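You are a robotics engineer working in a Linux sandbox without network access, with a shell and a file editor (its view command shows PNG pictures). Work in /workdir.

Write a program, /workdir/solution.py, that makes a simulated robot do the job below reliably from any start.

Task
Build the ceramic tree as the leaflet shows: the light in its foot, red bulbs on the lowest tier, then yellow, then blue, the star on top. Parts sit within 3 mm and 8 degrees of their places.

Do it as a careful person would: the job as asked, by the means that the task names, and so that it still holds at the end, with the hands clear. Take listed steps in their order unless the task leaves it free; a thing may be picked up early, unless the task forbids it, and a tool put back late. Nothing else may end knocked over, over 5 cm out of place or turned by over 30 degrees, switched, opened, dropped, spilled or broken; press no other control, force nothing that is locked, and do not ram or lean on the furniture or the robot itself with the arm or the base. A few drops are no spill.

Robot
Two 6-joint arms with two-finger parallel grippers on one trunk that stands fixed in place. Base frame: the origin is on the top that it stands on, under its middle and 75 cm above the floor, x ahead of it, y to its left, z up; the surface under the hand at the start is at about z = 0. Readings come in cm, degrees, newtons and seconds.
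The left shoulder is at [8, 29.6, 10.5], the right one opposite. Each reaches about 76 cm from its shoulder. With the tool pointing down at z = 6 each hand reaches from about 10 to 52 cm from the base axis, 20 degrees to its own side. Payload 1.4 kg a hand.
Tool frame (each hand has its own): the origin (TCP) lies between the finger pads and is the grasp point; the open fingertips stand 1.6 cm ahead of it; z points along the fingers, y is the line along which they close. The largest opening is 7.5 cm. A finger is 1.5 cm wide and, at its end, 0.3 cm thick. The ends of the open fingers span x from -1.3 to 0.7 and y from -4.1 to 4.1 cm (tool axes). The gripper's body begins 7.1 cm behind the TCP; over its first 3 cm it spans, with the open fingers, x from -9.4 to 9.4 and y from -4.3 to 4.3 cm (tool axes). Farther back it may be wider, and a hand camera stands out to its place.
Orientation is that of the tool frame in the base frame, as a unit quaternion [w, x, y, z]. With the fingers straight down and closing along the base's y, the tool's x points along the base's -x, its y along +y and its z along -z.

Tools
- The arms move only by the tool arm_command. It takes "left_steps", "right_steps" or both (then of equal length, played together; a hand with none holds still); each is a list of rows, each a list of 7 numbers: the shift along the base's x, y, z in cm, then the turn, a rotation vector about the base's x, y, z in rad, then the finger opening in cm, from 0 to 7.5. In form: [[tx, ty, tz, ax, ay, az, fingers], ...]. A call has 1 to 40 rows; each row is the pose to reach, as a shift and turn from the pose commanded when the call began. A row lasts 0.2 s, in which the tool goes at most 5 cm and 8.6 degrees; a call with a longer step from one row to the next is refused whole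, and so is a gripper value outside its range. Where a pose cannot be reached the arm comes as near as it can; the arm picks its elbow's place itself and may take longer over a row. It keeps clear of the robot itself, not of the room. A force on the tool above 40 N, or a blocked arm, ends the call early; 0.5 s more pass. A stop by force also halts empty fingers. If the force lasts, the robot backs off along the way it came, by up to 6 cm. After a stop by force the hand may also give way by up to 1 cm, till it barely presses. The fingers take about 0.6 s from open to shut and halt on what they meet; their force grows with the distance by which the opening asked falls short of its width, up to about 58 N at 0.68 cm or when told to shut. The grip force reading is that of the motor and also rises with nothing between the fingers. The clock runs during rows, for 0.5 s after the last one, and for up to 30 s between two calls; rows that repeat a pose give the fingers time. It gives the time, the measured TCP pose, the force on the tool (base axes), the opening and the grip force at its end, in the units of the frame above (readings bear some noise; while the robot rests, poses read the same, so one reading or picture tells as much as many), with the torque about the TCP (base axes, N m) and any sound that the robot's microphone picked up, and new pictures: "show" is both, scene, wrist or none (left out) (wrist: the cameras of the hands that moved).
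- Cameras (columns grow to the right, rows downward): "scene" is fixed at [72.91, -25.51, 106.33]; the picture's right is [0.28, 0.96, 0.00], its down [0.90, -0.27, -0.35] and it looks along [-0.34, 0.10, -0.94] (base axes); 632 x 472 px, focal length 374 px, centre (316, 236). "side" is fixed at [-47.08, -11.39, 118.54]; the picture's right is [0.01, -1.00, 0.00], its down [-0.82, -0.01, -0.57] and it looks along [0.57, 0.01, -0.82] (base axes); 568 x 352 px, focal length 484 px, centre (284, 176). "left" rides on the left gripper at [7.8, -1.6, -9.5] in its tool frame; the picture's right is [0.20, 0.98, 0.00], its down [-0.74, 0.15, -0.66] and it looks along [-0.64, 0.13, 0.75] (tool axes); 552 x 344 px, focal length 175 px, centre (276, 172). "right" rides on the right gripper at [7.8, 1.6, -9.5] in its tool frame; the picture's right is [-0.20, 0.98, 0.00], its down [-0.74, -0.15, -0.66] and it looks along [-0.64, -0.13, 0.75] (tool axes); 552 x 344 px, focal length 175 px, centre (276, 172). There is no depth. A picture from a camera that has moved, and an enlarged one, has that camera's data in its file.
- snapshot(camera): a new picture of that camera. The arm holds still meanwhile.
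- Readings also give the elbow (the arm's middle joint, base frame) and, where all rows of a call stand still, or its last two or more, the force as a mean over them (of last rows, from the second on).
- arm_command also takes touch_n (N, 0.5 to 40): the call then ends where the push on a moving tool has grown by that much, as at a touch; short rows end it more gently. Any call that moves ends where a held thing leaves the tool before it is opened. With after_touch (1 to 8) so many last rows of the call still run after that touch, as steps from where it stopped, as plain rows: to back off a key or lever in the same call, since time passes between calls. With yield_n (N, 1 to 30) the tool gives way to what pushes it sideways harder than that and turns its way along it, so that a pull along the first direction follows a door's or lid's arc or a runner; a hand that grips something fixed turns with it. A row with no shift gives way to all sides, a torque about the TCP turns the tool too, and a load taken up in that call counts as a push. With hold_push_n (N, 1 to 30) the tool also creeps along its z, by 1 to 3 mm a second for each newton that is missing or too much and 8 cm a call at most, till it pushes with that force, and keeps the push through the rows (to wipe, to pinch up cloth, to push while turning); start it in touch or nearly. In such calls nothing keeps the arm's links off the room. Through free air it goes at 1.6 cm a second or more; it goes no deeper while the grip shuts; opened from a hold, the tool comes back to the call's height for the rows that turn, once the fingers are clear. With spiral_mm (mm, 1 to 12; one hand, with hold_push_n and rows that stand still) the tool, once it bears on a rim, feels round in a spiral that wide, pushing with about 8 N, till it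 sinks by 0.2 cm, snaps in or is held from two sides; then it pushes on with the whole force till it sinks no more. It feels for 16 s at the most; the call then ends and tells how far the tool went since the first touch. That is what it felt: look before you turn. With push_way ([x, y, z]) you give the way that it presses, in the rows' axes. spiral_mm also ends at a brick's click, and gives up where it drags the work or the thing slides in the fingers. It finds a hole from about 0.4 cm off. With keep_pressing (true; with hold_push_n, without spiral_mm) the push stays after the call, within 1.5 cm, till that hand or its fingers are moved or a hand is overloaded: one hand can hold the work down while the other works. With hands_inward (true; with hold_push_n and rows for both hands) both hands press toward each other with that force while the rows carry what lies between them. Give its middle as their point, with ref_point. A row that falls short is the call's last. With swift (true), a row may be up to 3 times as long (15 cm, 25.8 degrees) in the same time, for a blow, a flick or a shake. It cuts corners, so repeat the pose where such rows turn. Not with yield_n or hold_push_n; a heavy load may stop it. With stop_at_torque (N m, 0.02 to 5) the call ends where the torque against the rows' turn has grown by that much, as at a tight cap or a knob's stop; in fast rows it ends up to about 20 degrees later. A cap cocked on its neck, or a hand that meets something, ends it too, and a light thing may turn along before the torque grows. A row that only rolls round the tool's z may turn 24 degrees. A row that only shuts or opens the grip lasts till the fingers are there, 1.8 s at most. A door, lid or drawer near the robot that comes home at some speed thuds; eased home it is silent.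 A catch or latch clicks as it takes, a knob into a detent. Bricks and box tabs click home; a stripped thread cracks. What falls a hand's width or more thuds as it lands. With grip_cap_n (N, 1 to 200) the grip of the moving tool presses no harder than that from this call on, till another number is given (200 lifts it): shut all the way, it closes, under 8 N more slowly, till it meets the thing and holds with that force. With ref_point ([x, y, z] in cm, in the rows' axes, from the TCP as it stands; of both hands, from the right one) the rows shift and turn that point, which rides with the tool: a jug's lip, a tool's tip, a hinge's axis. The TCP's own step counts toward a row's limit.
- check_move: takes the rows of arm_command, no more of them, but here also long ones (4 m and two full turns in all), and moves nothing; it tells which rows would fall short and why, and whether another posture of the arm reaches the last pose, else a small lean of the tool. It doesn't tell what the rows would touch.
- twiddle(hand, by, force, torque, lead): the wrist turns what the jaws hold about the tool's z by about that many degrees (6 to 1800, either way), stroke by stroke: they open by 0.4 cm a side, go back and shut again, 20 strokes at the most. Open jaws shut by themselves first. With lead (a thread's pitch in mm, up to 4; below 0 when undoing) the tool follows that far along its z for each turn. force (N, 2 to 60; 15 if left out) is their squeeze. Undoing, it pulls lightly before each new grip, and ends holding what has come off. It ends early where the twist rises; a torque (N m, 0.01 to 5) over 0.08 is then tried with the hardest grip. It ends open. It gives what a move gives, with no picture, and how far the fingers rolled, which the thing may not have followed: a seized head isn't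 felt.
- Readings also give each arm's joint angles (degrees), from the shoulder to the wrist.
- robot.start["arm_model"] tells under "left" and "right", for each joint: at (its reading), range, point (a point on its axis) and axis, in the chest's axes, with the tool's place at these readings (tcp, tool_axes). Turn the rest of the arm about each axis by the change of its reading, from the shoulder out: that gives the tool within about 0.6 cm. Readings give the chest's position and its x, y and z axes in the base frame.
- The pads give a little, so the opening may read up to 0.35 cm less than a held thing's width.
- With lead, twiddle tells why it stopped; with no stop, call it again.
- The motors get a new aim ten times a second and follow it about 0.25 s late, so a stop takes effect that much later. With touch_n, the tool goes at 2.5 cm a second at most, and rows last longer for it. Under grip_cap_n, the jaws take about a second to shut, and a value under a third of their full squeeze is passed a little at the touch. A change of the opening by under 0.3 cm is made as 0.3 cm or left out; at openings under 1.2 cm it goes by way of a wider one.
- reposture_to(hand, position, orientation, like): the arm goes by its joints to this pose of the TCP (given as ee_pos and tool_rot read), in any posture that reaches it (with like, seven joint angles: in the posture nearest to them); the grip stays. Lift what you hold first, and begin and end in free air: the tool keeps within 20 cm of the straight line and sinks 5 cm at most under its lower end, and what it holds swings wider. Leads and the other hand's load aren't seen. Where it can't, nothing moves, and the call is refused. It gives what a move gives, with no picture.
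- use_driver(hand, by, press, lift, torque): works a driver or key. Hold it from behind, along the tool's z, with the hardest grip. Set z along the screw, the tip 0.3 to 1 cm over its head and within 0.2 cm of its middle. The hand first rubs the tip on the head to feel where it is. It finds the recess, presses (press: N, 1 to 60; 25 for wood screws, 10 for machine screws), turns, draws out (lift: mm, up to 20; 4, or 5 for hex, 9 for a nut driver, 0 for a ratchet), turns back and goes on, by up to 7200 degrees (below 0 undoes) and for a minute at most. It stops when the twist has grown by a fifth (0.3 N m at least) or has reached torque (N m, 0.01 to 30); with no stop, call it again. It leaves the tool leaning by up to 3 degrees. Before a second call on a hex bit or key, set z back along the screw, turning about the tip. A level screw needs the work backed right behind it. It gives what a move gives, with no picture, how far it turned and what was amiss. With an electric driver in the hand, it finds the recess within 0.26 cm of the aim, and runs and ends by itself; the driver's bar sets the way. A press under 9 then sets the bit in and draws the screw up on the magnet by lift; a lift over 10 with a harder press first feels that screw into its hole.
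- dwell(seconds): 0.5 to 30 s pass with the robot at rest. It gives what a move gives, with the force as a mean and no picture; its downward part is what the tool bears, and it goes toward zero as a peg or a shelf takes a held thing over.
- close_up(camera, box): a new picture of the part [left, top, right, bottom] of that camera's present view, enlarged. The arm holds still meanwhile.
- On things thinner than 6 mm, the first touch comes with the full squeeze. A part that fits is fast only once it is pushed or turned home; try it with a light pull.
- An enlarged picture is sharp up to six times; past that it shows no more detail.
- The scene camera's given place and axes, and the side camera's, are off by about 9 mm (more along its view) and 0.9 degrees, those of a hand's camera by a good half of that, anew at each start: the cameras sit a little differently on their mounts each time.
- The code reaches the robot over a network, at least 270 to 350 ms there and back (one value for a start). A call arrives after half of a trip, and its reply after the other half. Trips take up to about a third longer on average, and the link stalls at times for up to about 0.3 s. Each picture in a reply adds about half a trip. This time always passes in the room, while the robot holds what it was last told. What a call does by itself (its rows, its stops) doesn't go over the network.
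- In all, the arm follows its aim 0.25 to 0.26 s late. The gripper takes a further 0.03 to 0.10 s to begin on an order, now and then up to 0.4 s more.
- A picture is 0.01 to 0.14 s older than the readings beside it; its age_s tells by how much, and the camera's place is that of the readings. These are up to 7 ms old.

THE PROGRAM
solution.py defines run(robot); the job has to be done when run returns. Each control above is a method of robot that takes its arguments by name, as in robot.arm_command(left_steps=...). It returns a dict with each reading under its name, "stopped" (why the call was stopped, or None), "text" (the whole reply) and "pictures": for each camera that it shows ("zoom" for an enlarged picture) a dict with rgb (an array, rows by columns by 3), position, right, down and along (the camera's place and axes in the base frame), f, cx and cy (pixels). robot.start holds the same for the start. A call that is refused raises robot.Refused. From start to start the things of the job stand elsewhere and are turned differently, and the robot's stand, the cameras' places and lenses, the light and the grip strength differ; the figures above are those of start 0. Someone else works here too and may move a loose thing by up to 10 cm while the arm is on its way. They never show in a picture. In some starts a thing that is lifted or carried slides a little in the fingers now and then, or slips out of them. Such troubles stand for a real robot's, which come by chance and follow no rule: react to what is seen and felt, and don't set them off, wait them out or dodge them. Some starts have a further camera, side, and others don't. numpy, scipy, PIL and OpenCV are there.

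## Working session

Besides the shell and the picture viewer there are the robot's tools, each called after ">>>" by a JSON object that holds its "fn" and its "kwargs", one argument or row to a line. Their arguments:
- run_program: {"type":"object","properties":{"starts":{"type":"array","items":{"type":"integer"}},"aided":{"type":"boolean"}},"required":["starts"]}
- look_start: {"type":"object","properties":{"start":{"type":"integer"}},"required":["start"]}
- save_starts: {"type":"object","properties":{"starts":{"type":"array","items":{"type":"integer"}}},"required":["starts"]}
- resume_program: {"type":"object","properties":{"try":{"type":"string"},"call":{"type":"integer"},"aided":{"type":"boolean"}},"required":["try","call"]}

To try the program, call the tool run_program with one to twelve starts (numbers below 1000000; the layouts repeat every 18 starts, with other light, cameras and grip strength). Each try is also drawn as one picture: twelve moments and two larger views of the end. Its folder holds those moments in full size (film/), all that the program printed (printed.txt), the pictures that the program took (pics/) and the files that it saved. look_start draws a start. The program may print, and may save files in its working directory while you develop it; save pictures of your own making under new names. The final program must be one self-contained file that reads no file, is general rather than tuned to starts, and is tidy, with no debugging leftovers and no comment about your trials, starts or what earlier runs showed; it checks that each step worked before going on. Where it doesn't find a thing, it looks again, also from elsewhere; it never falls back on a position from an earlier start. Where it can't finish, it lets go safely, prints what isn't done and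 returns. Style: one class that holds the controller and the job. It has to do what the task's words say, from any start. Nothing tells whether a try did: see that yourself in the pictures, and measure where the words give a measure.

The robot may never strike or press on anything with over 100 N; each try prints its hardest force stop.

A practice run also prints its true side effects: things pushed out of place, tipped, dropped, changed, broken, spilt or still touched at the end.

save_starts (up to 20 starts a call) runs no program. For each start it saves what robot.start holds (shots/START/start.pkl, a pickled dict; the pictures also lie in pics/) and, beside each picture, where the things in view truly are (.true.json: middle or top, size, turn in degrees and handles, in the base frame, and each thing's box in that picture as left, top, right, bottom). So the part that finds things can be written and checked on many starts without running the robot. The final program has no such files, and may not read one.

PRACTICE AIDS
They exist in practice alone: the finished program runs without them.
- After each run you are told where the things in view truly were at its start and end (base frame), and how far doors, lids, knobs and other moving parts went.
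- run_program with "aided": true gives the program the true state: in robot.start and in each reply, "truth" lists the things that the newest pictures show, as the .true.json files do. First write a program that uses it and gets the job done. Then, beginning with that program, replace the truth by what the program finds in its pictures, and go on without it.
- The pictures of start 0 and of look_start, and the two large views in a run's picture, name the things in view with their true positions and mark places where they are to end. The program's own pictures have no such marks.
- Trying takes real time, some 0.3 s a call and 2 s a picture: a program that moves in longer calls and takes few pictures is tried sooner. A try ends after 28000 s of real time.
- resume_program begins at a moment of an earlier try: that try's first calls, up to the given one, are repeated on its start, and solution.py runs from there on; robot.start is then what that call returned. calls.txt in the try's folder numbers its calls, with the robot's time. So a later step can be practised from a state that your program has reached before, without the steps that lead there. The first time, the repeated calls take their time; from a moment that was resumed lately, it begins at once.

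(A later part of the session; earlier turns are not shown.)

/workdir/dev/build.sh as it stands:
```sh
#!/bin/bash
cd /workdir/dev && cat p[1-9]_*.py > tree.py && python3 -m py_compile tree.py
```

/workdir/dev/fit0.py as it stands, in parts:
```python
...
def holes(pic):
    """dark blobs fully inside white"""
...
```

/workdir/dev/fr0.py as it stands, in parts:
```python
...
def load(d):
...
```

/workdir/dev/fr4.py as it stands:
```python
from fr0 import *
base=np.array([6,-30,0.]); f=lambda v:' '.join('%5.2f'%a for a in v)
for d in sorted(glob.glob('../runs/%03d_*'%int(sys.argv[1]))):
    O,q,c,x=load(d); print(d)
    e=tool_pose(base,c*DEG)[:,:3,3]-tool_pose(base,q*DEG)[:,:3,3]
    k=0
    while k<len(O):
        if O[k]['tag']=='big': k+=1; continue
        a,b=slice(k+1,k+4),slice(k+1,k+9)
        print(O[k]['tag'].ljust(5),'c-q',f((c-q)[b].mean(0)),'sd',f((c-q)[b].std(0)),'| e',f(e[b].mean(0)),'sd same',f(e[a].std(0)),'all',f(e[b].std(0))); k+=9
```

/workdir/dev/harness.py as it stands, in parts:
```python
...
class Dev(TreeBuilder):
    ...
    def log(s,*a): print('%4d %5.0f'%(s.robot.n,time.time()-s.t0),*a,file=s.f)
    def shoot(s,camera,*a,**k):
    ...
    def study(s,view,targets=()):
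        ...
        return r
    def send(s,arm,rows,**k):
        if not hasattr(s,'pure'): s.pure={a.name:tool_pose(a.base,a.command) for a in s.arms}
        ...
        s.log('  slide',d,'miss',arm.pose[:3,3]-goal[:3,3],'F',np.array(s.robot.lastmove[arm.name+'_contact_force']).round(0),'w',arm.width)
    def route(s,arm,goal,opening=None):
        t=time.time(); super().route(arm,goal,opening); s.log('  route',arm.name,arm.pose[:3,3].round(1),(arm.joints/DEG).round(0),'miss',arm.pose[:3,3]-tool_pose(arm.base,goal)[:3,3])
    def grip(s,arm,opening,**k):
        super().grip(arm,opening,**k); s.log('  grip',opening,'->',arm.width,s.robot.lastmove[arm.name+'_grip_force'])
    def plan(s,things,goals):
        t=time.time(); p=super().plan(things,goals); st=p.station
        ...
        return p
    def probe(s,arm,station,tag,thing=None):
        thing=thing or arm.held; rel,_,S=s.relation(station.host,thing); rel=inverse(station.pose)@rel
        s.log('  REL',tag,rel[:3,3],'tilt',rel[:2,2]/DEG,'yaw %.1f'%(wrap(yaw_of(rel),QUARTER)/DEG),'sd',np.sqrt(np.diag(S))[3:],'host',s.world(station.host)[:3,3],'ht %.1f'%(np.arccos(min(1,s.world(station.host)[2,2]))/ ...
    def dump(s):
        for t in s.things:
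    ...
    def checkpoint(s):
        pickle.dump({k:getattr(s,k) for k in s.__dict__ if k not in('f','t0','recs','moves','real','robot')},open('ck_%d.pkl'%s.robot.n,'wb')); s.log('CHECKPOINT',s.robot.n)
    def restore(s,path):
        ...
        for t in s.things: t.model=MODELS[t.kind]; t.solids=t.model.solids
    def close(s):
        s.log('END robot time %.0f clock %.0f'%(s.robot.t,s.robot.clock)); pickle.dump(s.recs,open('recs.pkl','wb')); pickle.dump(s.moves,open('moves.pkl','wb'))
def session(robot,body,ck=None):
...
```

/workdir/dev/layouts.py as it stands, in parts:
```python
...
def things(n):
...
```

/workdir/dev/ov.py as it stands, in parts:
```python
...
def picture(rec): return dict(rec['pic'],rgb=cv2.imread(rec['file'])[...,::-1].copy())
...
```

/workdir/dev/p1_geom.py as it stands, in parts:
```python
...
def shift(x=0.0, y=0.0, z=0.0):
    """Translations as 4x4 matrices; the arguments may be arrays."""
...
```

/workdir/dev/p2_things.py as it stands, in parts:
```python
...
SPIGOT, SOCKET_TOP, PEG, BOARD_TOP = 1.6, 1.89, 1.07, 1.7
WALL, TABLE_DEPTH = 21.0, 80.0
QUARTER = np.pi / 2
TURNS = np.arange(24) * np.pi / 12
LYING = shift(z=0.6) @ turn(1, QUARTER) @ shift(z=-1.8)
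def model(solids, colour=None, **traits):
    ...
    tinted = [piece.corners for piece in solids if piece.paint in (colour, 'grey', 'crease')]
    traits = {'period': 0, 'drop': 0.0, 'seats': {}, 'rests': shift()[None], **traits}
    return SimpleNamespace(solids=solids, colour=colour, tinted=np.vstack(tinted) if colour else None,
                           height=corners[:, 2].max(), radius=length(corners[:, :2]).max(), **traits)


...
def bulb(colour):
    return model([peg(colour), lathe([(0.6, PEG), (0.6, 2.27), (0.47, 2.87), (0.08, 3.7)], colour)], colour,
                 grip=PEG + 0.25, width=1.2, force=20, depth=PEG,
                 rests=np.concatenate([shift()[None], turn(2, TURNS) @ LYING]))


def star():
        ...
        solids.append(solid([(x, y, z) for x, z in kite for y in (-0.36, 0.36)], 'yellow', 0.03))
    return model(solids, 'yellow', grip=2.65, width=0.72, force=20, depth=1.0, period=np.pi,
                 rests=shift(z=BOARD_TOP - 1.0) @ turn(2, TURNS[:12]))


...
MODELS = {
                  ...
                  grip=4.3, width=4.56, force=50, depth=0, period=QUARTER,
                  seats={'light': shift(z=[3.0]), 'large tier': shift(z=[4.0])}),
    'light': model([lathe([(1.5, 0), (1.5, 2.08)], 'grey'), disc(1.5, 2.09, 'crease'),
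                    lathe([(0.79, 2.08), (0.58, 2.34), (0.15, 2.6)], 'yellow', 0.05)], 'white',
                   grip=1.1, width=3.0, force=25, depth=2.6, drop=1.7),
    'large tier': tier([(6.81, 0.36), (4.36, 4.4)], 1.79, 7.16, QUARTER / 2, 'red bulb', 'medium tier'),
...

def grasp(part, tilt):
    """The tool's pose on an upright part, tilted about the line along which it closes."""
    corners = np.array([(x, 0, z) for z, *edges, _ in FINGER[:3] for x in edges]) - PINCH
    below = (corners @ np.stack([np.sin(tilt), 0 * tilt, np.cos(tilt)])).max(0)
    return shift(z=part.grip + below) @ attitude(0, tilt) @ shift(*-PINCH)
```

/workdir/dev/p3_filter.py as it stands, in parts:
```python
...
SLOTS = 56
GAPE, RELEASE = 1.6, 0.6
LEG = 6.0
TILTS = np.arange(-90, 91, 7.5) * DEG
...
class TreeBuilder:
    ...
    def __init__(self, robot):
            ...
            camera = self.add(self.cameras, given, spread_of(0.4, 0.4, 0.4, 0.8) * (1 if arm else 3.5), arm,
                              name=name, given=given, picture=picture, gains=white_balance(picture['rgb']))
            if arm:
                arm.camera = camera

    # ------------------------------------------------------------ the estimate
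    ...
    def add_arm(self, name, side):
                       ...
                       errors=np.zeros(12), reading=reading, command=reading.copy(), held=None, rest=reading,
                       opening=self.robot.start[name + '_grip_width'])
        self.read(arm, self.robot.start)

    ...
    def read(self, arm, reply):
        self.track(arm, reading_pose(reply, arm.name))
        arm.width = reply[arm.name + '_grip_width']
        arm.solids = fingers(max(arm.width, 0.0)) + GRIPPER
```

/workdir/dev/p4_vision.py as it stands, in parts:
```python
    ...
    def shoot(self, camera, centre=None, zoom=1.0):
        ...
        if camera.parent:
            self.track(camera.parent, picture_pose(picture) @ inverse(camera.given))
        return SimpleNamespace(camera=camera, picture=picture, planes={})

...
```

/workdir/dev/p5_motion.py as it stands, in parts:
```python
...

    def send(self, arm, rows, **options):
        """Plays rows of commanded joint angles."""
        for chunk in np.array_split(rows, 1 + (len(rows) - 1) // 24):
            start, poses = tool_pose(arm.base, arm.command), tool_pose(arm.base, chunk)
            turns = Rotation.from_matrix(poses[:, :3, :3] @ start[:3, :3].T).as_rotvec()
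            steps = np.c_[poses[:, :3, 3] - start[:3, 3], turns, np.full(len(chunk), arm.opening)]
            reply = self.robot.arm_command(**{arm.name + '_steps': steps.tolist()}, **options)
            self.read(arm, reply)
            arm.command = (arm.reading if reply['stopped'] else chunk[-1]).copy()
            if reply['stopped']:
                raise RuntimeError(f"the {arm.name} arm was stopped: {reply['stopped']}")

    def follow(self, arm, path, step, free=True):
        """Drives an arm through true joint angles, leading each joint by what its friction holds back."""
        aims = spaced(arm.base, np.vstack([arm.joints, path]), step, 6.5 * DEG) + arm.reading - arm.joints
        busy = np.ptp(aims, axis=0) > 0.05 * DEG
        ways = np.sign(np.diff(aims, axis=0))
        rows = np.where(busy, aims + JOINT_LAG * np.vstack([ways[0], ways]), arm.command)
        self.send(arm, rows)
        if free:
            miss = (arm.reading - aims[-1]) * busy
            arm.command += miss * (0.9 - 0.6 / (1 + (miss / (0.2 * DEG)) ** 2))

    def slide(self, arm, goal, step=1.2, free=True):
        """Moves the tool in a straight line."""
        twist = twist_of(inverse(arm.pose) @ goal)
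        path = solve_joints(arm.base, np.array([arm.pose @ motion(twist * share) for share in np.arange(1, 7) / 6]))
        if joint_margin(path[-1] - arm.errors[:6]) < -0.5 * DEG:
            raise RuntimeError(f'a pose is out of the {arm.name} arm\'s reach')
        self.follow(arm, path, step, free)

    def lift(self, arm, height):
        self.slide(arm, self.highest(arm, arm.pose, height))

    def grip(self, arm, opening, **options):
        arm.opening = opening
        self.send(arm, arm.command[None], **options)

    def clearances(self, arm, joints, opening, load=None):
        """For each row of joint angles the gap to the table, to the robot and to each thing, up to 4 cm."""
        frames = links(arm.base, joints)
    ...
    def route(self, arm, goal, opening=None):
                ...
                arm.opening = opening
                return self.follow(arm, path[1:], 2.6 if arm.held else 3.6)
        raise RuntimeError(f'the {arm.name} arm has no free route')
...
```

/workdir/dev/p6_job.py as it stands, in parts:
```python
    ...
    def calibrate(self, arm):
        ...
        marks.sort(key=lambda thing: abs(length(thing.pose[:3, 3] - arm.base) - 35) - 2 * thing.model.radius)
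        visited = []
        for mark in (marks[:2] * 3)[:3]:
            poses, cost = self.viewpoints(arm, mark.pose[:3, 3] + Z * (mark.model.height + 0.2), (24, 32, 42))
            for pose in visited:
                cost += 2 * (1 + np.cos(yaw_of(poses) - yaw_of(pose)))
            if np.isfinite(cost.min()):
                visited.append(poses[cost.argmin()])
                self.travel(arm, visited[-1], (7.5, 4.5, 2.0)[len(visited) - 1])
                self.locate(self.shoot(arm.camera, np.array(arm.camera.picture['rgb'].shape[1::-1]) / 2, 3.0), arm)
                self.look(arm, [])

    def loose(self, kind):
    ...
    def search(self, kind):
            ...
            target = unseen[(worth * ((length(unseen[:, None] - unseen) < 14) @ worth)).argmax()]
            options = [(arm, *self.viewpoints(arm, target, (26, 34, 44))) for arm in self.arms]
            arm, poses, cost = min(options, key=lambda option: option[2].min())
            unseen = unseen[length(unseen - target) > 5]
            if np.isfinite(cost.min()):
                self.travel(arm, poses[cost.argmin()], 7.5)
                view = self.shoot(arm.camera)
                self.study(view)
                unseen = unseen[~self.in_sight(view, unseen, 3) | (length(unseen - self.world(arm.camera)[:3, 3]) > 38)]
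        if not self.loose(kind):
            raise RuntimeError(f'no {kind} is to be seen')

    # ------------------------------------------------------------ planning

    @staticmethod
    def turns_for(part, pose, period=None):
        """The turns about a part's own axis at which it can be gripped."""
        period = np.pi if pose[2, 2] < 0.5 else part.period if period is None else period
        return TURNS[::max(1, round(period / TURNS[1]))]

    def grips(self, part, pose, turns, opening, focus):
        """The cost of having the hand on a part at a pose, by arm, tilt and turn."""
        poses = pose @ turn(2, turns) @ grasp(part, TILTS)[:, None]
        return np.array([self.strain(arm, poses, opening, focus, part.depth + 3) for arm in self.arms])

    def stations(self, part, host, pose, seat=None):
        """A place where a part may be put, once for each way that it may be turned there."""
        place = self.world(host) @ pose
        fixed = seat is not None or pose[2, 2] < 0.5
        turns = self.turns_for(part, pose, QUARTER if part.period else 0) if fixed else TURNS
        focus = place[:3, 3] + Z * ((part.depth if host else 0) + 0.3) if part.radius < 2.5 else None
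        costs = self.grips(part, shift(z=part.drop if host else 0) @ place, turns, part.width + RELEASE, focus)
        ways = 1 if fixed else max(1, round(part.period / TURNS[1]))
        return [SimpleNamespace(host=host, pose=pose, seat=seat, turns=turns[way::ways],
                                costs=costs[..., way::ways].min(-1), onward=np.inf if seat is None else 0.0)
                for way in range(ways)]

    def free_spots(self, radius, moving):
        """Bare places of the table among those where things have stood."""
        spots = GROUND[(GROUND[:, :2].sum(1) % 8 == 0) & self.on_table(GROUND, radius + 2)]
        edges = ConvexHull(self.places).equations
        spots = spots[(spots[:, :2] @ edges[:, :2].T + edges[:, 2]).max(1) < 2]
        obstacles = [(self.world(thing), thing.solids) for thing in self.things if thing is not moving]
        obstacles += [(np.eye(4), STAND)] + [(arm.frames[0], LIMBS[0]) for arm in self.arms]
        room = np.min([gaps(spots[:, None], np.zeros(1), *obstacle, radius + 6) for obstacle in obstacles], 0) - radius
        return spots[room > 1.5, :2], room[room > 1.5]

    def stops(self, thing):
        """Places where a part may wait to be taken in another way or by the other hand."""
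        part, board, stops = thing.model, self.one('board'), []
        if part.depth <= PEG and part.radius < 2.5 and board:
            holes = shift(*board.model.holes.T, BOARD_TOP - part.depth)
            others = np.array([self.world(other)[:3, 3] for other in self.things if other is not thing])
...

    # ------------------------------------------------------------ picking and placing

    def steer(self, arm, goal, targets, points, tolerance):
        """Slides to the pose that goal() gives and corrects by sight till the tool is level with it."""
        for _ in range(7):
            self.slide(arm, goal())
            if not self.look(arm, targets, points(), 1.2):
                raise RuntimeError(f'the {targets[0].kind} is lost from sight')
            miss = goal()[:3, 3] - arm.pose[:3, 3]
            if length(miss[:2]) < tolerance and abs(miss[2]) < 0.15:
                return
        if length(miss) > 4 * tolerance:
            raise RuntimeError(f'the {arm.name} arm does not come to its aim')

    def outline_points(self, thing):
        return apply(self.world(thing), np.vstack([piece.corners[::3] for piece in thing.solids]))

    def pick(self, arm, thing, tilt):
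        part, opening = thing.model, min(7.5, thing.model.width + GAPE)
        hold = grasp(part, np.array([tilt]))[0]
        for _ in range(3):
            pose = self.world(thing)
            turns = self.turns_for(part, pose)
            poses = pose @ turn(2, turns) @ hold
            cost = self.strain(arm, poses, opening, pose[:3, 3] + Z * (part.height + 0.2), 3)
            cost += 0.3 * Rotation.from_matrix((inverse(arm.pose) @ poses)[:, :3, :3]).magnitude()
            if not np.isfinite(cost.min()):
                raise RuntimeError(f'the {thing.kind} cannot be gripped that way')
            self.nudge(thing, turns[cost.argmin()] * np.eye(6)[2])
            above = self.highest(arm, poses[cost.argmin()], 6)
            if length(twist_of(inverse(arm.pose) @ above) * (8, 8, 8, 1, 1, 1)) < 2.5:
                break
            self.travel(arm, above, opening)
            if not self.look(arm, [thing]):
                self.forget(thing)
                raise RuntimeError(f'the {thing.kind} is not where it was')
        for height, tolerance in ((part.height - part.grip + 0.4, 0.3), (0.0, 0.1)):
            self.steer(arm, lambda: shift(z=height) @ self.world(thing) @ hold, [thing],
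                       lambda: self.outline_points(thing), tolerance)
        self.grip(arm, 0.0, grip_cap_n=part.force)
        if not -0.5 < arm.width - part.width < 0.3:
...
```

```bash
cd /workdir/dev; export OMP_NUM_THREADS=1 OPENBLAS_NUM_THREADS=1; python3 fr4.py 14
```

```text
../runs/014_start11
same  c-q -0.11  0.41  0.36 -0.36 -0.05 -0.16 sd  0.05  0.17  0.19  0.20  0.05  0.15 | e  0.08 -0.08 -0.39 sd same  0.03  0.04  0.04 all  0.05  0.03  0.06
fast  c-q -0.25  0.58  0.17 -0.09 -0.11 -0.29 sd  0.14  0.14  0.20  0.16  0.16  0.16 | e  0.04 -0.15 -0.42 sd same  0.04  0.02  0.02 all  0.06  0.05  0.08
slow  c-q -0.23  0.39  0.24 -0.18 -0.20 -0.26 sd  0.10  0.16  0.25  0.18  0.14  0.18 | e  0.03 -0.10 -0.33 sd same  0.02  0.05  0.08 all  0.02  0.04  0.10
dith  c-q  0.07 -0.05 -0.00 -0.04  0.05  0.09 sd  0.09  0.16  0.26  0.13  0.10  0.07 | e  0.02  0.03  0.03 sd same  0.07  0.02  0.06 all  0.06  0.03  0.08
dith2 c-q  0.08  0.12 -0.31 -0.05  0.10  0.07 sd  0.08  0.11  0.18  0.18  0.14  0.11 | e  0.14 -0.00  0.10 sd same  0.05  0.03  0.13 all  0.07  0.04  0.10
same  c-q -0.22  0.53  0.05 -0.08 -0.15 -0.22 sd  0.05  0.15  0.24  0.19  0.07  0.08 | e  0.00 -0.17 -0.45 sd same  0.01  0.03  0.05 all  0.02  0.06  0.13
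fast  c-q -0.33  0.60  0.27 -0.33 -0.15 -0.35 sd  0.11  0.29  0.15  0.09  0.16  0.15 | e -0.00 -0.28 -0.60 sd same  0.06  0.08  0.06 all  0.06  0.08  0.18
slow  c-q -0.25  0.59  0.07 -0.19 -0.22 -0.30 sd  0.06  0.20  0.36  0.25  0.09  0.08 | e  0.04 -0.19 -0.50 sd same  0.01  0.05  0.11 all  0.04  0.04  0.12
dith  c-q -0.07  0.04 -0.21  0.01 -0.03 -0.07 sd  0.08  0.17  0.17  0.13  0.11  0.09 | e  0.05 -0.07  0.09 sd same  0.05  0.04  0.05 all  0.08  0.04  0.17
dith2 c-q  0.02  0.08 -0.40 -0.05  0.03 -0.01 sd  0.08  0.14  0.30  0.19  0.11  0.11 | e  0.15 -0.04  0.17 sd same  0.04  0.06  0.10 all  0.06  0.04  0.14
```

```bash
cd /workdir/dev; python3 - <<'E'
import re
def sub(f,a,b):
    s=open(f).read(); assert s.count(a)==1,(f,a,s.count(a)); open(f,'w').write(s.replace(a,b))
# models
sub('p2_things.py',"traits = {'period': 0, 'drop': 0.0, 'seats': {}","traits = {'period': 0, 'seats': {}")
sub('p2_things.py',"'light': shift(z=[3.0])","'light': shift(z=[4.4])")
sub('p2_things.py',"grip=1.1, width=3.0, force=25, depth=2.6, drop=1.7)","grip=1.3, width=3.0, force=25, depth=1.2)")
sub('p2_things.py','''def grasp(part, tilt):
    """The tool's pose on an upright part, tilted about the line along which it closes."""
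    corners = np.array([(x, 0, z) for z, *edges, _ in FINGER[:3] for x in edges]) - PINCH
    below = (corners @ np.stack([np.sin(tilt), 0 * tilt, np.cos(tilt)])).max(0)
    return shift(z=part.grip + below) @ attitude(0, tilt) @ shift(*-PINCH)
''','''def grasp(part, pose, tilt):
    """The tool's poses on a part at some poses, tilted from the part's axis about the line along which it closes."""
    tips = np.array([(x, 0, z) for z, *edges, _ in FINGER[:3] for x in edges])
    hold = attitude(0, tilt) @ shift(*-PINCH)
    tool = pose @ shift(z=part.grip - apply(hold, tips)[..., 2].min(-1)) @ hold
    floor = apply(pose, part.corners)[..., 2].min(-1) + 0.17
    return shift(z=np.maximum(floor - apply(tool, tips)[..., 2].min(-1), 0)) @ tool
''')
sub('p2_things.py',"return SimpleNamespace(solids=solids, colour=colour, tinted=np.vstack(tinted) if colour else None,\n","return SimpleNamespace(solids=solids, corners=corners, colour=colour, tinted=np.vstack(tinted) if colour else None,\n")
# filter
sub('p3_filter.py',"""                       opening=self.robot.start[name + '_grip_width'])
""","""                       opening=self.robot.start[name + '_grip_width'], sums=np.eye(6, 7) * (0, 0, 0, 0.1, 0.1, 0.1, 0))
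""")
sub('p3_filter.py',"""        self.track(arm, reading_pose(reply, arm.name))
        arm.width = reply[arm.name + '_grip_width']
        arm.solids = fingers(max(arm.width, 0.0)) + GRIPPER
""","""        arm.told, arm.width = reading_pose(reply, arm.name), reply[arm.name + '_grip_width']
        arm.solids = fingers(max(arm.width, 0.0)) + GRIPPER
        self.track(arm, arm.told)

    def read_picture(self, arm, picture):
        \"\"\"Takes in a hand camera's place, which is steadier than the tool's reading but off by a constant shift.\"\"\"
        seen, rows = picture_pose(picture), np.c_[arm.told[:3, :3], np.eye(3)]
        arm.sums += rows.T @ np.c_[rows, seen[:3, 3] - arm.told[:3, 3]]
        arm.camera.given[:3, 3], offset = np.linalg.solve(arm.sums[:, :6], arm.sums[:, 6]).reshape(2, 3)
        self.track(arm, shift(*-offset) @ seen @ inverse(arm.camera.given))
""")
sub('p3_filter.py',"name=name, given=given, picture=picture, gains=white_balance(picture['rgb']))\n            if arm:\n                arm.camera = camera\n","name=name, given=given.copy(), picture=picture, gains=white_balance(picture['rgb']))\n            if arm:\n                arm.camera = camera\n                self.read_picture(arm, picture)\n")
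sub('p4_vision.py',"self.track(camera.parent, picture_pose(picture) @ inverse(camera.given))","self.read_picture(camera.parent, picture)")
E
grep -n "drop" p*.py | head -20; python3 - <<'E'
import cv2,glob
for f in sorted(glob.glob('/workdir/tmp/*'))[:60]: print(f,end=' ')
E
```

```text
p4_vision.py:101:        """Updates a bystander, or drops it where it plainly isn't any more."""
p6_job.py:80:        costs = self.grips(part, shift(z=part.drop if host else 0) @ place, turns, part.width + RELEASE, focus)
p6_job.py:191:        depth, drop = (part.depth, part.drop) if host else (0.0, 0.0)
p6_job.py:201:        cost = self.strain(arm, tool_at(drop, station.turns), part.width + RELEASE, focus, depth + 2)
p6_job.py:216:        for height in (depth - 0.45, drop + 0.03) if depth else (0.0,):
p6_job.py:223:        self.lift(arm, part.height - part.grip + drop + 2)
/workdir/tmp/a.png /workdir/tmp/all.txt /workdir/tmp/b.png /workdir/tmp/lay.png /workdir/tmp/m.png /workdir/tmp/m0.png /workdir/tmp/m1.png /workdir/tmp/m2.png /workdir/tmp/o.txt 
```

```bash
cd /workdir/dev; python3 - <<'E'
def sub(f,a,b):
    s=open(f).read(); assert s.count(a)==1,(f,a,s.count(a)); open(f,'w').write(s.replace(a,b))
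s=open('p5_motion.py').read()
a=s.index("    def send(self"); b=s.index("    def clearances(")
s=s[:a]+'''    def send(self, arm, rows, **options):
        """Plays rows of commanded joint angles."""
        for chunk in np.array_split(rows, 1 + (len(rows) - 1) // 24):
            start, poses = tool_pose(arm.base, arm.command), tool_pose(arm.base, chunk)
            turns = Rotation.from_matrix(poses[:, :3, :3] @ start[:3, :3].T).as_rotvec()
            steps = np.c_[poses[:, :3, 3] - start[:3, 3], turns, np.full(len(chunk), arm.opening)]
            reply = self.robot.arm_command(**{arm.name + '_steps': steps.tolist()}, **options)
            self.read(arm, reply)
            arm.command = (arm.reading if reply['stopped'] else chunk[-1]).copy()
            if reply['stopped']:
                raise RuntimeError(f"the {arm.name} arm was stopped: {reply['stopped']}")
            if self.has_lost(arm):
                raise RuntimeError(f'the {arm.held.kind} has slipped out')

    @staticmethod
    def has_lost(arm):
        return arm.held is not None and arm.width < 0.5 * arm.held.model.width

    def follow(self, arm, path, free=True):
        """Drives an arm through rows of true joint angles, leading each joint by what its friction holds back.

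        What a move through free air falls short by is allowed for in the moves that follow.
        """
        aims = path + arm.reading - arm.joints
        busy = np.ptp(aims, axis=0) > 0.05 * DEG
        ways = np.sign(np.diff(aims, axis=0))
        self.send(arm, np.where(busy, aims + JOINT_LAG * np.vstack([ways[0], ways]), arm.command))
        miss = (arm.reading - aims[-1]) * busy * free
        allowance = miss * (0.9 - 0.4 / (1 + (miss / (0.2 * DEG)) ** 2))
        arm.command, arm.sag = arm.command + allowance, arm.sag + allowance

    def line(self, arm, goal, step):
        """Rows of true joint angles that take the tool straight to a pose."""
        twist = twist_of(inverse(arm.pose) @ goal)
        path = solve_joints(arm.base, np.array([arm.pose @ motion(twist * share) for share in np.arange(7) / 6]))
        if joint_margin(path[-1] - arm.errors[:6]) < -0.5 * DEG:
            raise RuntimeError(f"a pose is out of the {arm.name} arm's reach")
        return spaced(arm.base, path, step, 6.5 * DEG)

    def slide(self, arm, goal, step=1.2, free=True):
        self.follow(arm, self.line(arm, goal, step), free)

    def alight(self, arm, goal):
        """Comes down on a pose with every joint on the move, so that friction acts alike each time."""
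        end, above = solve_joints(arm.base, np.array([goal, shift(z=0.8) @ goal]))
        back = np.where(above - end > 1e-6, 1, -1) * np.clip(abs(above - end), 1.3 * JOINT_LAG, 4 * DEG)
        lead_in = self.line(arm, tool_pose(arm.base, end + 0.95 * back), 1.2)
        self.follow(arm, np.vstack([lead_in, end + np.outer((1, 0.66, 0.33, 0), back)]))

    def highest(self, arm, pose, height):
        """A pose raised by up to that height, as far as the arm can follow."""
        poses = shift(z=np.linspace(0, height, 13)) @ pose
        reached = joint_margin(solve_joints(arm.base, poses) - arm.errors[:6]) > DEG
        return poses[np.cumprod(reached[1:]).sum()]

    def lift(self, arm, height):
        self.slide(arm, self.highest(arm, arm.pose, height))

    def grip(self, arm, force):
        arm.opening, arm.sag = 0.0, np.zeros(6)
        self.send(arm, arm.command[None], grip_cap_n=force)

    def release(self, arm, opening):
        """Opens the fingers and takes the strain off the joints, so that the hand stays where it is."""
        arm.command = arm.command - arm.sag * (arm.held is not None)
        arm.opening, arm.held = min(opening, 7.5), None
        self.send(arm, arm.reading[None])

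'''+s[b:]
open('p5_motion.py','w').write(s)
sub('p5_motion.py',"return self.follow(arm, path[1:], 2.6 if arm.held else 3.6)","return self.follow(arm, spaced(arm.base, path, 2.6 if arm.held else 3.6, 6.5 * DEG))")
sub('p3_filter.py',"opening=self.robot.start[name + '_grip_width'], sums=","sag=np.zeros(6), opening=self.robot.start[name + '_grip_width'],\n                       sums=")
sub('p3_filter.py',"GAPE, RELEASE = 1.6, 0.6\n","")
sub('p2_things.py','''    traits = {'period': 0, 'seats': {}, 'rests': shift()[None], **traits}
''','''    traits = {'period': 0, 'parting': GAPE, 'seats': {}, 'rests': shift()[None], **traits}
''')
sub('p2_things.py',"WALL, TABLE_DEPTH = 21.0, 80.0\n","WALL, TABLE_DEPTH = 21.0, 80.0\nGAPE = 1.6\n")
sub('p2_things.py',"grip=PEG + 0.25, width=1.2, force=20, depth=PEG,\n","grip=PEG + 0.25, width=1.2, force=20, depth=PEG, parting=0.6,\n")

s=open('p6_job.py').read()
a=s.index("    # ------------------------------------------------------------ planning")
head=s[:a]
head=head.replace('''            options = [(arm, *self.viewpoints(arm, target, (26, 34, 44))) for arm in self.arms]
            arm, poses, cost = min(options, key=lambda option: option[2].min())
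            unseen = unseen[length(unseen - target) > 5]
            if np.isfinite(cost.min()):
                self.travel(arm, poses[cost.argmin()], 7.5)
                view = self.shoot(arm.camera)
                self.study(view)
                unseen = unseen[~self.in_sight(view, unseen, 3) | (length(unseen - self.world(arm.camera)[:3, 3]) > 38)]
''','''            unseen = unseen[length(unseen - target) > 5]
            arm = self.visit(target, (26, 34, 44))
            if arm:
                view = self.shoot(arm.camera)
                self.study(view)
                far = length(unseen - self.world(arm.camera)[:3, 3]) > 38
                unseen = unseen[far | ~self.in_sight(view, unseen, 3)]
''')
head=head.replace('''        visited = []
        for mark in (marks[:2] * 3)[:3]:
            poses, cost = self.viewpoints(arm, mark.pose[:3, 3] + Z * (mark.model.height + 0.2), (24, 32, 42))
            for pose in visited:
                cost += 2 * (1 + np.cos(yaw_of(poses) - yaw_of(pose)))
            if np.isfinite(cost.min()):
                visited.append(poses[cost.argmin()])
                self.travel(arm, visited[-1], (7.5, 4.5, 2.0)[len(visited) - 1])
                self.locate(self.shoot(arm.camera, np.array(arm.camera.picture['rgb'].shape[1::-1]) / 2, 3.0), arm)
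                self.look(arm, [])
''','''        headings = []
        for mark, opening in zip(marks[:2] * 3, (7.5, 4.5, 2.0)):
            if self.visit(self.top_of(mark), (24, 32, 42), headings, [arm], opening):
                self.locate(self.shoot(arm.camera, np.array(arm.camera.picture['rgb'].shape[1::-1]) / 2, 3.0), arm)
                self.look(arm, [])

    def top_of(self, thing):
        """A point just above a thing."""
        corners = apply(self.world(thing), thing.model.corners)
        return np.r_[(corners.min(0) + corners.max(0))[:2] / 2, corners[:, 2].max() + 0.2]

    def visit(self, point, distances, headings=None, arms=None, opening=None):
        """Brings the camera with the best view to a point, from a heading not yet in the list; gives its arm."""
        headings, options = [] if headings is None else headings, []
        for arm in arms or [arm for arm in self.arms if arm.held is None]:
            poses, cost = self.viewpoints(arm, point, distances)
            cost += sum(2 + 2 * np.cos(yaw_of(poses) - heading) for heading in headings)
            options.append((cost.min(), arm, poses[cost.argmin()]))
        cost, arm, pose = min(options, key=lambda option: option[0])
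        if not np.isfinite(cost):
            return None
        headings.append(yaw_of(pose))
        self.travel(arm, pose, opening)
        return arm

    def inspect(self, thing, tries=2):
        """Looks closely at a thing, from other sides too if need be; tells whether it is there."""
        headings = []
        for _ in range(tries):
            arm = self.visit(self.top_of(thing), (20, 26, 34), headings)
            if arm and self.look(arm, [thing], self.outline_points(thing), 3):
                return True
        return False

    def outline_points(self, thing):
        return apply(self.world(thing), thing.model.corners)
''')
open('p6_job.py','w').write(head)
open('p7_plan.py','w').write('''    # ------------------------------------------------------------ planning

    @staticmethod
    def turns_for(pose, period):
        """The turns about its own axis at which a part at a pose can be gripped."""
        return TURNS[::12] if pose[2, 2] < 0.5 else TURNS[::max(1, round(period / TURNS[1]))]

    def grips(self, part, pose, turns, gape, focus):
        """The cost of having the hand on a part at a pose, by arm, tilt and turn."""
        poses = grasp(part, pose @ turn(2, turns), TILTS[:, None])
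        return np.array([self.strain(arm, poses, part.width + gape, focus, part.depth + 3) for arm in self.arms])

    def stations(self, part, host, pose, seat=None):
        """A place where a part may be put, once for each way that it may be turned there."""
        place = self.world(host) @ pose
        fixed = seat is not None or pose[2, 2] < 0.5
        turns = self.turns_for(pose, min(part.period, QUARTER)) if fixed else TURNS
        focus = place[:3, 3] + Z * ((part.depth if host else 0) + 0.3) if part.radius < 2.5 else None
        costs = self.grips(part, place, turns, GAPE if seat is None else part.parting, focus)
        ways = 1 if fixed else max(1, round(part.period / TURNS[1]))
        return [SimpleNamespace(host=host, pose=pose, seat=seat, turns=turns[way::ways], focus=focus,
                                costs=costs[..., way::ways].min(-1), onward=np.inf if seat is None else 0.0)
                for way in range(ways)]

    def free_spots(self, radius, moving):
        """Bare places of the table among those where things have stood, with the room around each."""
        spots = GROUND[self.on_table(GROUND, radius + 2)]
        edges = ConvexHull(self.places).equations
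        spots = spots[(spots[:, :2] @ edges[:, :2].T + edges[:, 2]).max(1) < 2]
        obstacles = [(self.world(thing), thing.solids) for thing in self.things if thing is not moving]
        obstacles += [(np.eye(4), STAND)] + [(arm.frames[0], LIMBS[0]) for arm in self.arms]
        room = np.min([gaps(spots[:, None], np.zeros(1), *pair, radius + 6) for pair in obstacles], 0) - radius
        return spots[room > 1.5, :2], room[room > 1.5]

    def stops(self, thing):
        """Places where a part may wait to be taken in another way or by the other hand."""
        part, board, stops = thing.model, self.one('board'), []
        if board and part.pegged:
            others = np.array([self.world(other)[:3, 3] for other in self.things if other not in (thing, board)])
            for hole in shift(*board.model.holes[::2].T, BOARD_TOP - part.depth):
                if length(others - (board.pose @ hole)[:3, 3]).min() > 3:
                    stops += self.stations(part, board, hole)
        if stops:
            return stops
        spots, room = self.free_spots(max(part.radius, 2.0), thing)
        reach = np.array([length(spots - arm.base[:2]) - 33 for arm in self.arms]) ** 2 / 20
        chosen = {k for weights in ((1, 0), (0, 1), (1, 1)) for k in np.argsort(weights @ reach - room)[:3]}
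        return [stop for k in chosen for stop in self.stations(part, None, shift(*spots[k]))]

    def first_grips(self, thing):
        """The cost of taking a part where it is, by arm and tilt; past failures shuffle the choice."""
        pose, part = self.world(thing), thing.model
        if thing.parent in self.arms:
            tilt = np.arctan2(-thing.pose[0, 2], -thing.pose[2, 2])
            held = np.outer([arm is thing.parent for arm in self.arms], abs(TILTS - tilt) == abs(TILTS - tilt).min())
            return np.where(held, 0.0, np.inf)
        costs = self.grips(part, pose, self.turns_for(pose, part.period), GAPE, self.top_of(thing)).min(-1)
        return costs + thing.failures * (1 + 2 * self.dice.random(costs.shape))

    def plan(self, things, goals):
        """The first leg of the cheapest way from one of some parts to one of some stations."""
        starts = np.array([self.first_grips(thing) for thing in things])

        def cheapest(stations):
            totals = starts[:, None] + [station.costs + station.onward for station in stations]
            return totals.min(), *np.unravel_index(totals.argmin(), totals.shape)

        stations = goals
        if cheapest(goals)[0] > 2 * LEG:
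            stations = goals + self.stops(things[starts.min((1, 2)).argmin()])
            for _ in range(3):
                ahead = np.min([station.costs + station.onward for station in stations], 0)
                for stop in stations[len(goals):]:
                    stop.onward = LEG + (stop.costs + ahead).min()
        total, thing, station, arm, tilt = cheapest(stations)
        if not np.isfinite(total):
            raise RuntimeError(f'no {things[0].kind} can be brought to its place')
        return SimpleNamespace(thing=things[thing], station=stations[station], arm=self.arms[arm], tilt=TILTS[tilt],
                               cost=total)

''')
open('p8_hands.py','w').write('''    # ------------------------------------------------------------ picking and placing

    def steer(self, arm, move, goal, look, tolerance):
        """Moves to the pose that goal() gives and corrects by sight till the tool is there."""
        for attempt in range(7):
            move(arm, goal())
            if not look():
                raise RuntimeError(f'the {arm.name} hand has lost sight of its work')
            miss = goal()[:3, 3] - arm.pose[:3, 3]
            if length(miss[:2]) < tolerance + 0.02 * attempt and abs(miss[2]) < 0.12 + tolerance + 0.04 * attempt:
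                return
        raise RuntimeError(f'the {arm.name} arm does not come to its aim')

    def pick(self, arm, thing, tilt):
        """Takes a part, lifts it and sees how it sits in the fingers."""
        part, opening = thing.model, min(7.5, thing.model.width + GAPE)

        def look():
            return self.look(arm, [thing], self.outline_points(thing), 1.2)

        for attempt in range(3):
            pose = self.world(thing)
            turns = self.turns_for(pose, part.period)
            poses = grasp(part, pose @ turn(2, turns), tilt)
            cost = self.strain(arm, poses, opening, self.top_of(thing), 3)
            cost += 0.3 * Rotation.from_matrix((inverse(arm.pose) @ poses)[:, :3, :3]).magnitude()
            if not np.isfinite(cost.min()):
                raise RuntimeError(f'the {thing.kind} cannot be gripped that way')
            self.nudge(thing, turns[cost.argmin()] * np.eye(6)[2])
            above = self.highest(arm, poses[cost.argmin()], 6)
            if attempt and length(twist_of(inverse(arm.pose) @ above) * (8, 8, 8, 1, 1, 1)) < 2.5:
                break
            self.travel(arm, above, opening)
            if not self.look(arm, [thing]) and not look():
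                self.forget(thing)
                self.look(arm, [])
                raise RuntimeError(f'the {thing.kind} is not where it was')
        clear = self.top_of(thing)[2] - above[2, 3] + 7.4
        for height, tolerance in ((clear, 0.3), (0.0, 0.13)):
            self.steer(arm, self.slide, lambda: self.highest(arm, grasp(part, self.world(thing), tilt), height), look,
                       tolerance)
        self.grip(arm, part.force)
        if not -0.5 < arm.width - part.width < 0.3:
            self.release(arm, opening)
            raise RuntimeError(f'the fingers have missed the {thing.kind}')
        pose = self.relation(arm, thing)[0]
        pose[1, 3] -= apply(pose, [Z * part.grip])[0, 1]
        self.rehome(thing, arm, pose, np.eye(6), spread_of(2, 2 if part.period else 0.1, 0.06, 0.05))
        arm.held = thing
        self.lift(arm, 6)
        look()

    def put(self, arm, station):
        """Brings the held part to a station, lets it go there and makes sure that it sits."""
        thing, part, host = arm.held, arm.held.model, station.host
        depth = part.depth if host else 0.0
        seats = station.pose @ turn(2, station.turns)
        poses = self.world(host) @ seats @ inverse(thing.pose)
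        cost = self.strain(arm, poses, part.width + part.parting, station.focus, depth + 2)
        if not np.isfinite(cost.min()):
            raise RuntimeError(f'the {thing.kind} cannot be put down as it is held')
        seat, pose = seats[cost.argmin()], poses[cost.argmin()]
        targets = [host, thing] if host else [thing]
        if host and part.radius > 2.5:
            asides = shift(z=depth + 4) @ pose @ shift(y=np.array([-1, 1]) * (part.radius + 5))
            self.travel(arm, asides[self.strain(arm, asides, part.width).argmin()])
            self.behold(arm, targets)
            targets, pose = [thing], self.world(host) @ seat @ inverse(thing.pose)
        self.travel(arm, self.highest(arm, pose, depth + 4))
        self.behold(arm, targets, self.work_points(thing, host, seat) if host else None)
        self.insert(arm, host, seat, targets)
        self.release(arm, part.width + part.parting)
        self.rehome(thing, host, seat, np.zeros((6, 6)), spread_of(3, 3 if part.period else 0.1, 0.15, 0.3))
        self.lift(arm, part.height - part.grip + 2)
        self.confirm(arm, thing, seat)
        thing.seat = station.seat

    def behold(self, arm, targets, points=None):
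        """Makes sure of the held part and of its host, which is sought anew if it has gone."""
        if self.look(arm, targets, points, 3) or self.look(arm, targets):
            return
        if len(targets) > 1 and self.look(arm, targets[1:]):
            self.refind(targets[0])
        raise RuntimeError(f'the {arm.name} hand does not see its work')

    def work_points(self, thing, host, seat):
        """What a picture has to hold while a part is steered to a seat."""
        around = apply(self.world(host) @ seat, [(x, y, thing.model.depth) for x in (-3, 3) for y in (-3, 3)])
        return np.vstack([self.outline_points(thing), around])

    def insert(self, arm, host, seat, targets):
        """Lowers the held part into a seat.  Where it lands on the rim, that tells how far off the eye is."""
        thing = arm.held
        depth, error = thing.model.depth if host else 0.0, np.zeros(3)

        def look():
            return self.look(arm, targets, self.work_points(thing, host, seat), 1.2)

        def height():
            return self.world(thing)[2, 3] - (self.world(host) @ seat)[2, 3]

        def hover():
            return shift(*Z * (depth + 0.45) - error) @ self.world(host) @ seat @ inverse(thing.pose)

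        for attempt in range(6):
            self.steer(arm, self.alight if host else self.slide, hover, look, 0.07 if host else 0.5)
            self.probe(thing, host, seat, 'aligned')
            self.slide(arm, shift(z=-height() - error[2] - 0.2) @ arm.pose, 0.3, free=False)
            look()
            self.probe(thing, host, seat, 'down')
            if height() + error[2] < max(0.45, depth - 0.8):
                return
            ray = self.world(thing)[:3, 3] - self.world(arm.camera)[:3, 3]
            error = np.clip(ray / ray[2] * (depth - 0.05 - height()), -0.3, 0.3)
            error[:2] += self.dice.normal(size=2) * 0.05 * attempt
            self.lift(arm, 1.0)
        raise RuntimeError(f'the {thing.kind} does not go into its place')

    def confirm(self, arm, thing, seat):
        """Sees that a part just let go of sits where it should, and from then on counts on that."""
        if not self.look(arm, [thing], self.outline_points(thing), 2) and not self.inspect(thing):
            self.forget(thing)
            raise RuntimeError(f'the {thing.kind} has not stayed in its place')
        self.probe(thing, thing.parent, seat, 'released')
        offset = twist_of(inverse(thing.pose) @ seat)
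        if length(offset[:2]) > 7 * DEG or length(offset[3:]) > (0.3 if thing.parent else 1.0):
            raise RuntimeError(f'the {thing.kind} does not sit right')
        thing.failures = 0
        _, rates, spread = self.relation(thing.parent, thing)
        play = spread_of(2 if thing.model.pegged else 0.4, 3, 0.04 if thing.parent else 1.0, 0.03)
        self.absorb(rates, spread, spread @ np.linalg.solve(spread + play, offset), np.linalg.inv(play))

''')
open('p9_job.py','w').write('''    # ------------------------------------------------------------ the job

    def refind(self, thing):
        """Seeks a host that is not where it was; a bare one is forgotten and found like any other part."""
        root = self.root(thing)
        if not any(guest.seat is not None for guest in self.guests(root)):
            return self.forget(root)
        self.loosen(root, self.resting_spread(root, 4.0))
        for arm in self.arms:
            self.park(arm)
        for camera in self.cameras:
            if camera.parent is None:
                middle = project(camera.picture, apply(inverse(camera.pose), [self.top_of(thing)]))[0]
                self.locate(self.shoot(camera, middle, 2.5), thing)
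        self.inspect(thing)

    def empty_seats(self, kind, host_kind):
        host = self.one(host_kind)
        taken = [guest.seat for guest in self.guests(host) if guest.kind == kind] if host else []
        return [seat for seat in range(len(MODELS[host_kind].seats[kind])) if seat not in taken]

    def undone(self):
        return [step for step in STEPS if self.empty_seats(*step)]

    def advance(self, kind, host_kind):
        """Carries one part one leg of its way toward a seat of this step."""
        held = [arm.held for arm in self.arms if arm.held]
        if self.one(host_kind) is None:
            self.search(host_kind)
        host = self.one(host_kind)
        if host_kind == 'foot' and not self.guests(host) and not held and host.sightings < 1000:
            self.inspect(host)
        if not self.loose(kind):
            self.search(kind)
        goals = [goal for seat in self.empty_seats(kind, host_kind)
                 for goal in self.stations(MODELS[kind], host, host.model.seats[kind][seat], seat)]
        leg = self.plan(held or self.loose(kind), goals)
        leg.thing.failures += 1
        if not held:
            self.pick(leg.arm, leg.thing, leg.tilt)
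        self.put(leg.arm, leg.station)

    def recover(self):
        """Gets the hands free of whatever they are near, after a step that went wrong."""
        for arm in self.arms:
            if self.has_lost(arm):
                self.places.append(arm.pose[:2, 3])
                self.forget(arm.held)
                self.release(arm, 3.0)
            if self.clearances(arm, arm.joints[None], arm.width, arm.held).min() < 2:
                self.lift(arm, 4)

    def build(self):
        self.explore()
        mishaps = 0
        while self.undone() and mishaps < 12:
            try:
                self.recover() if mishaps else None
                self.advance(*self.undone()[0])
                mishaps = 0
            except (RuntimeError, self.robot.Refused) as trouble:
                print('Trying again:', trouble)
                mishaps += 1
        for arm in self.arms:
            self.park(arm)


def run(robot):
    TreeBuilder(robot).build()
''')
sub('p2_things.py',"'period': 0, 'parting': GAPE,","'period': 0, 'parting': GAPE, 'pegged': False,")
sub('p2_things.py',"depth=PEG, parting=0.6,\n","depth=PEG, parting=0.6, pegged=True,\n")
sub('p2_things.py',"depth=1.0, period=np.pi,\n","depth=1.0, period=np.pi, pegged=True,\n")
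# harness
s=open('harness.py').read()
a=s.index("    def send(s,arm,rows"); b=s.index("    def route(s,arm")
s=s[:a]+'''    def follow(s,arm,path,free=True):
        goal=tool_pose(arm.base,path[-1]); d=goal[:3,3]-arm.pose[:3,3]; caller=sys._getframe(1).f_code.co_name
        super().follow(arm,path,free)
        if caller!='route': s.log('  '+caller,d,'miss',arm.pose[:3,3]-goal[:3,3],'F',np.array(s.robot.lastmove[arm.name+'_contact_force']).round(0),'w',arm.width)
'''+s[b:]
a=s.index("    def grip(s,arm"); b=s.index("    def plan(s,")
s=s[:a]+'''    def grip(s,arm,force):
        super().grip(arm,force); s.log('  grip ->',arm.width,s.robot.lastmove[arm.name+'_grip_force'])
    def release(s,arm,opening):
        p=arm.pose[:3,3].copy(); super().release(arm,opening); s.log('  release ->',arm.width,arm.pose[:3,3]-p)
    def advance(s,*a):
        s.checkpoint()
        try: super().advance(*a)
        except Exception as e: s.log('MISHAP',e); raise
        finally: s.close(False)
'''+s[b:]
a=s.index("    def probe(s,"); b=s.index("    def dump(s")
s=s[:a]+'''    def probe(s,thing,host,seat,tag):
        rel,_,S=s.relation(host,thing); off=s.world(thing)[:3,3]-(s.world(host)@seat)[:3,3]; rel=inverse(seat)@rel
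        s.log('  REL',tag,off,'tilt',rel[:2,2]/DEG,'yaw %.1f'%(yaw_of(rel)/DEG),'sd',np.sqrt(np.diag(S))[3:],'host',s.world(host)[:3,3],'ht %.1f'%(np.arccos(min(1,s.world(host)[2,2]))/DEG))
'''+s[b:]
s=s.replace("""    def close(s):
        s.log('END robot time %.0f clock %.0f'%(s.robot.t,s.robot.clock)); pickle.dump(s.recs,open('recs.pkl','wb')); pickle.dump(s.moves,open('moves.pkl','wb'))""","""    def close(s,end=True):
        if end: s.dump(); s.log('END robot time %.0f clock %.0f'%(s.robot.t,s.robot.clock))
        pickle.dump(s.recs,open('recs.pkl','wb'))""")
s=s.replace("; s.log('CHECKPOINT',s.robot.n)","")
open('harness.py','w').write(s)
E
./build.sh; cat > ../solution.py <<'E'
import sys; sys.path.insert(0,'/workdir/dev')
from harness import *
def run(robot): session(robot,lambda D:D.build())
E
cat > t_off.py <<'E'
"""offline smoke test from a checkpoint: plans only"""
from harness import *
import harness
class R:
    start=pickle.load(open('../shots/11/start.pkl','rb')); Refused=ValueError
import os; os.chdir('/workdir/tmp')
D=Dev(R); D.f=sys.stdout; D.restore('/workdir/runs/011_start11/ck_100.pkl')
host=D.one('large tier')
for kind in('red bulb',):
    goals=[g for seat in D.empty_seats(kind,'large tier') for g in D.stations(MODELS[kind],host,host.model.seats[kind][seat],seat)]
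    D.plan(D.loose(kind),goals); D.plan(D.loose('blue bulb'),goals); D.plan(D.loose('yellow bulb')[:1],goals)
    for t in D.loose('blue bulb'): D.plan([t],goals)
print(D.undone())
E
export OMP_NUM_THREADS=1 OPENBLAS_NUM_THREADS=1; python3 t_off.py
```

```text
 100     0 PLAN red bulb [ 26.7 -39.    0. ] right tilt 7 cost 3.4 -> large tier 1 [ 32.6 -21.4   4.9] 0.2s
 100     1 PLAN blue bulb [29.2 18.4  0. ] right tilt 22 cost 3.8 -> large tier 3 [ 46.9 -21.5   4.9] 0.2s
 100     1 PLAN yellow bulb [24.5 15.9  0. ] right tilt 22 cost 3.5 -> large tier 3 [ 46.9 -21.5   4.9] 0.1s
 100     1 PLAN blue bulb [ 1.8 -8.1  0. ] right tilt 7 cost 4.4 -> large tier 1 [ 32.6 -21.4   4.9] 0.1s
 100     1 PLAN blue bulb [33.6 13.2  0. ] right tilt 22 cost 3.9 -> large tier 3 [ 46.9 -21.5   4.9] 0.1s
 100     1 PLAN blue bulb [29.2 18.4  0. ] right tilt 22 cost 3.8 -> large tier 3 [ 46.9 -21.5   4.9] 0.1s
 100     1 PLAN blue bulb [ 21.  -32.2   0.6] right tilt -68 cost 9.5 -> large tier 2 [ 39.7 -28.7   4.9] 0.0s
[('red bulb', 'large tier'), ('medium tier', 'large tier'), ('yellow bulb', 'medium tier'), ('small tier', 'medium tier'), ('blue bulb', 'small tier'), ('tip', 'small tier'), ('star', 'tip')]
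```

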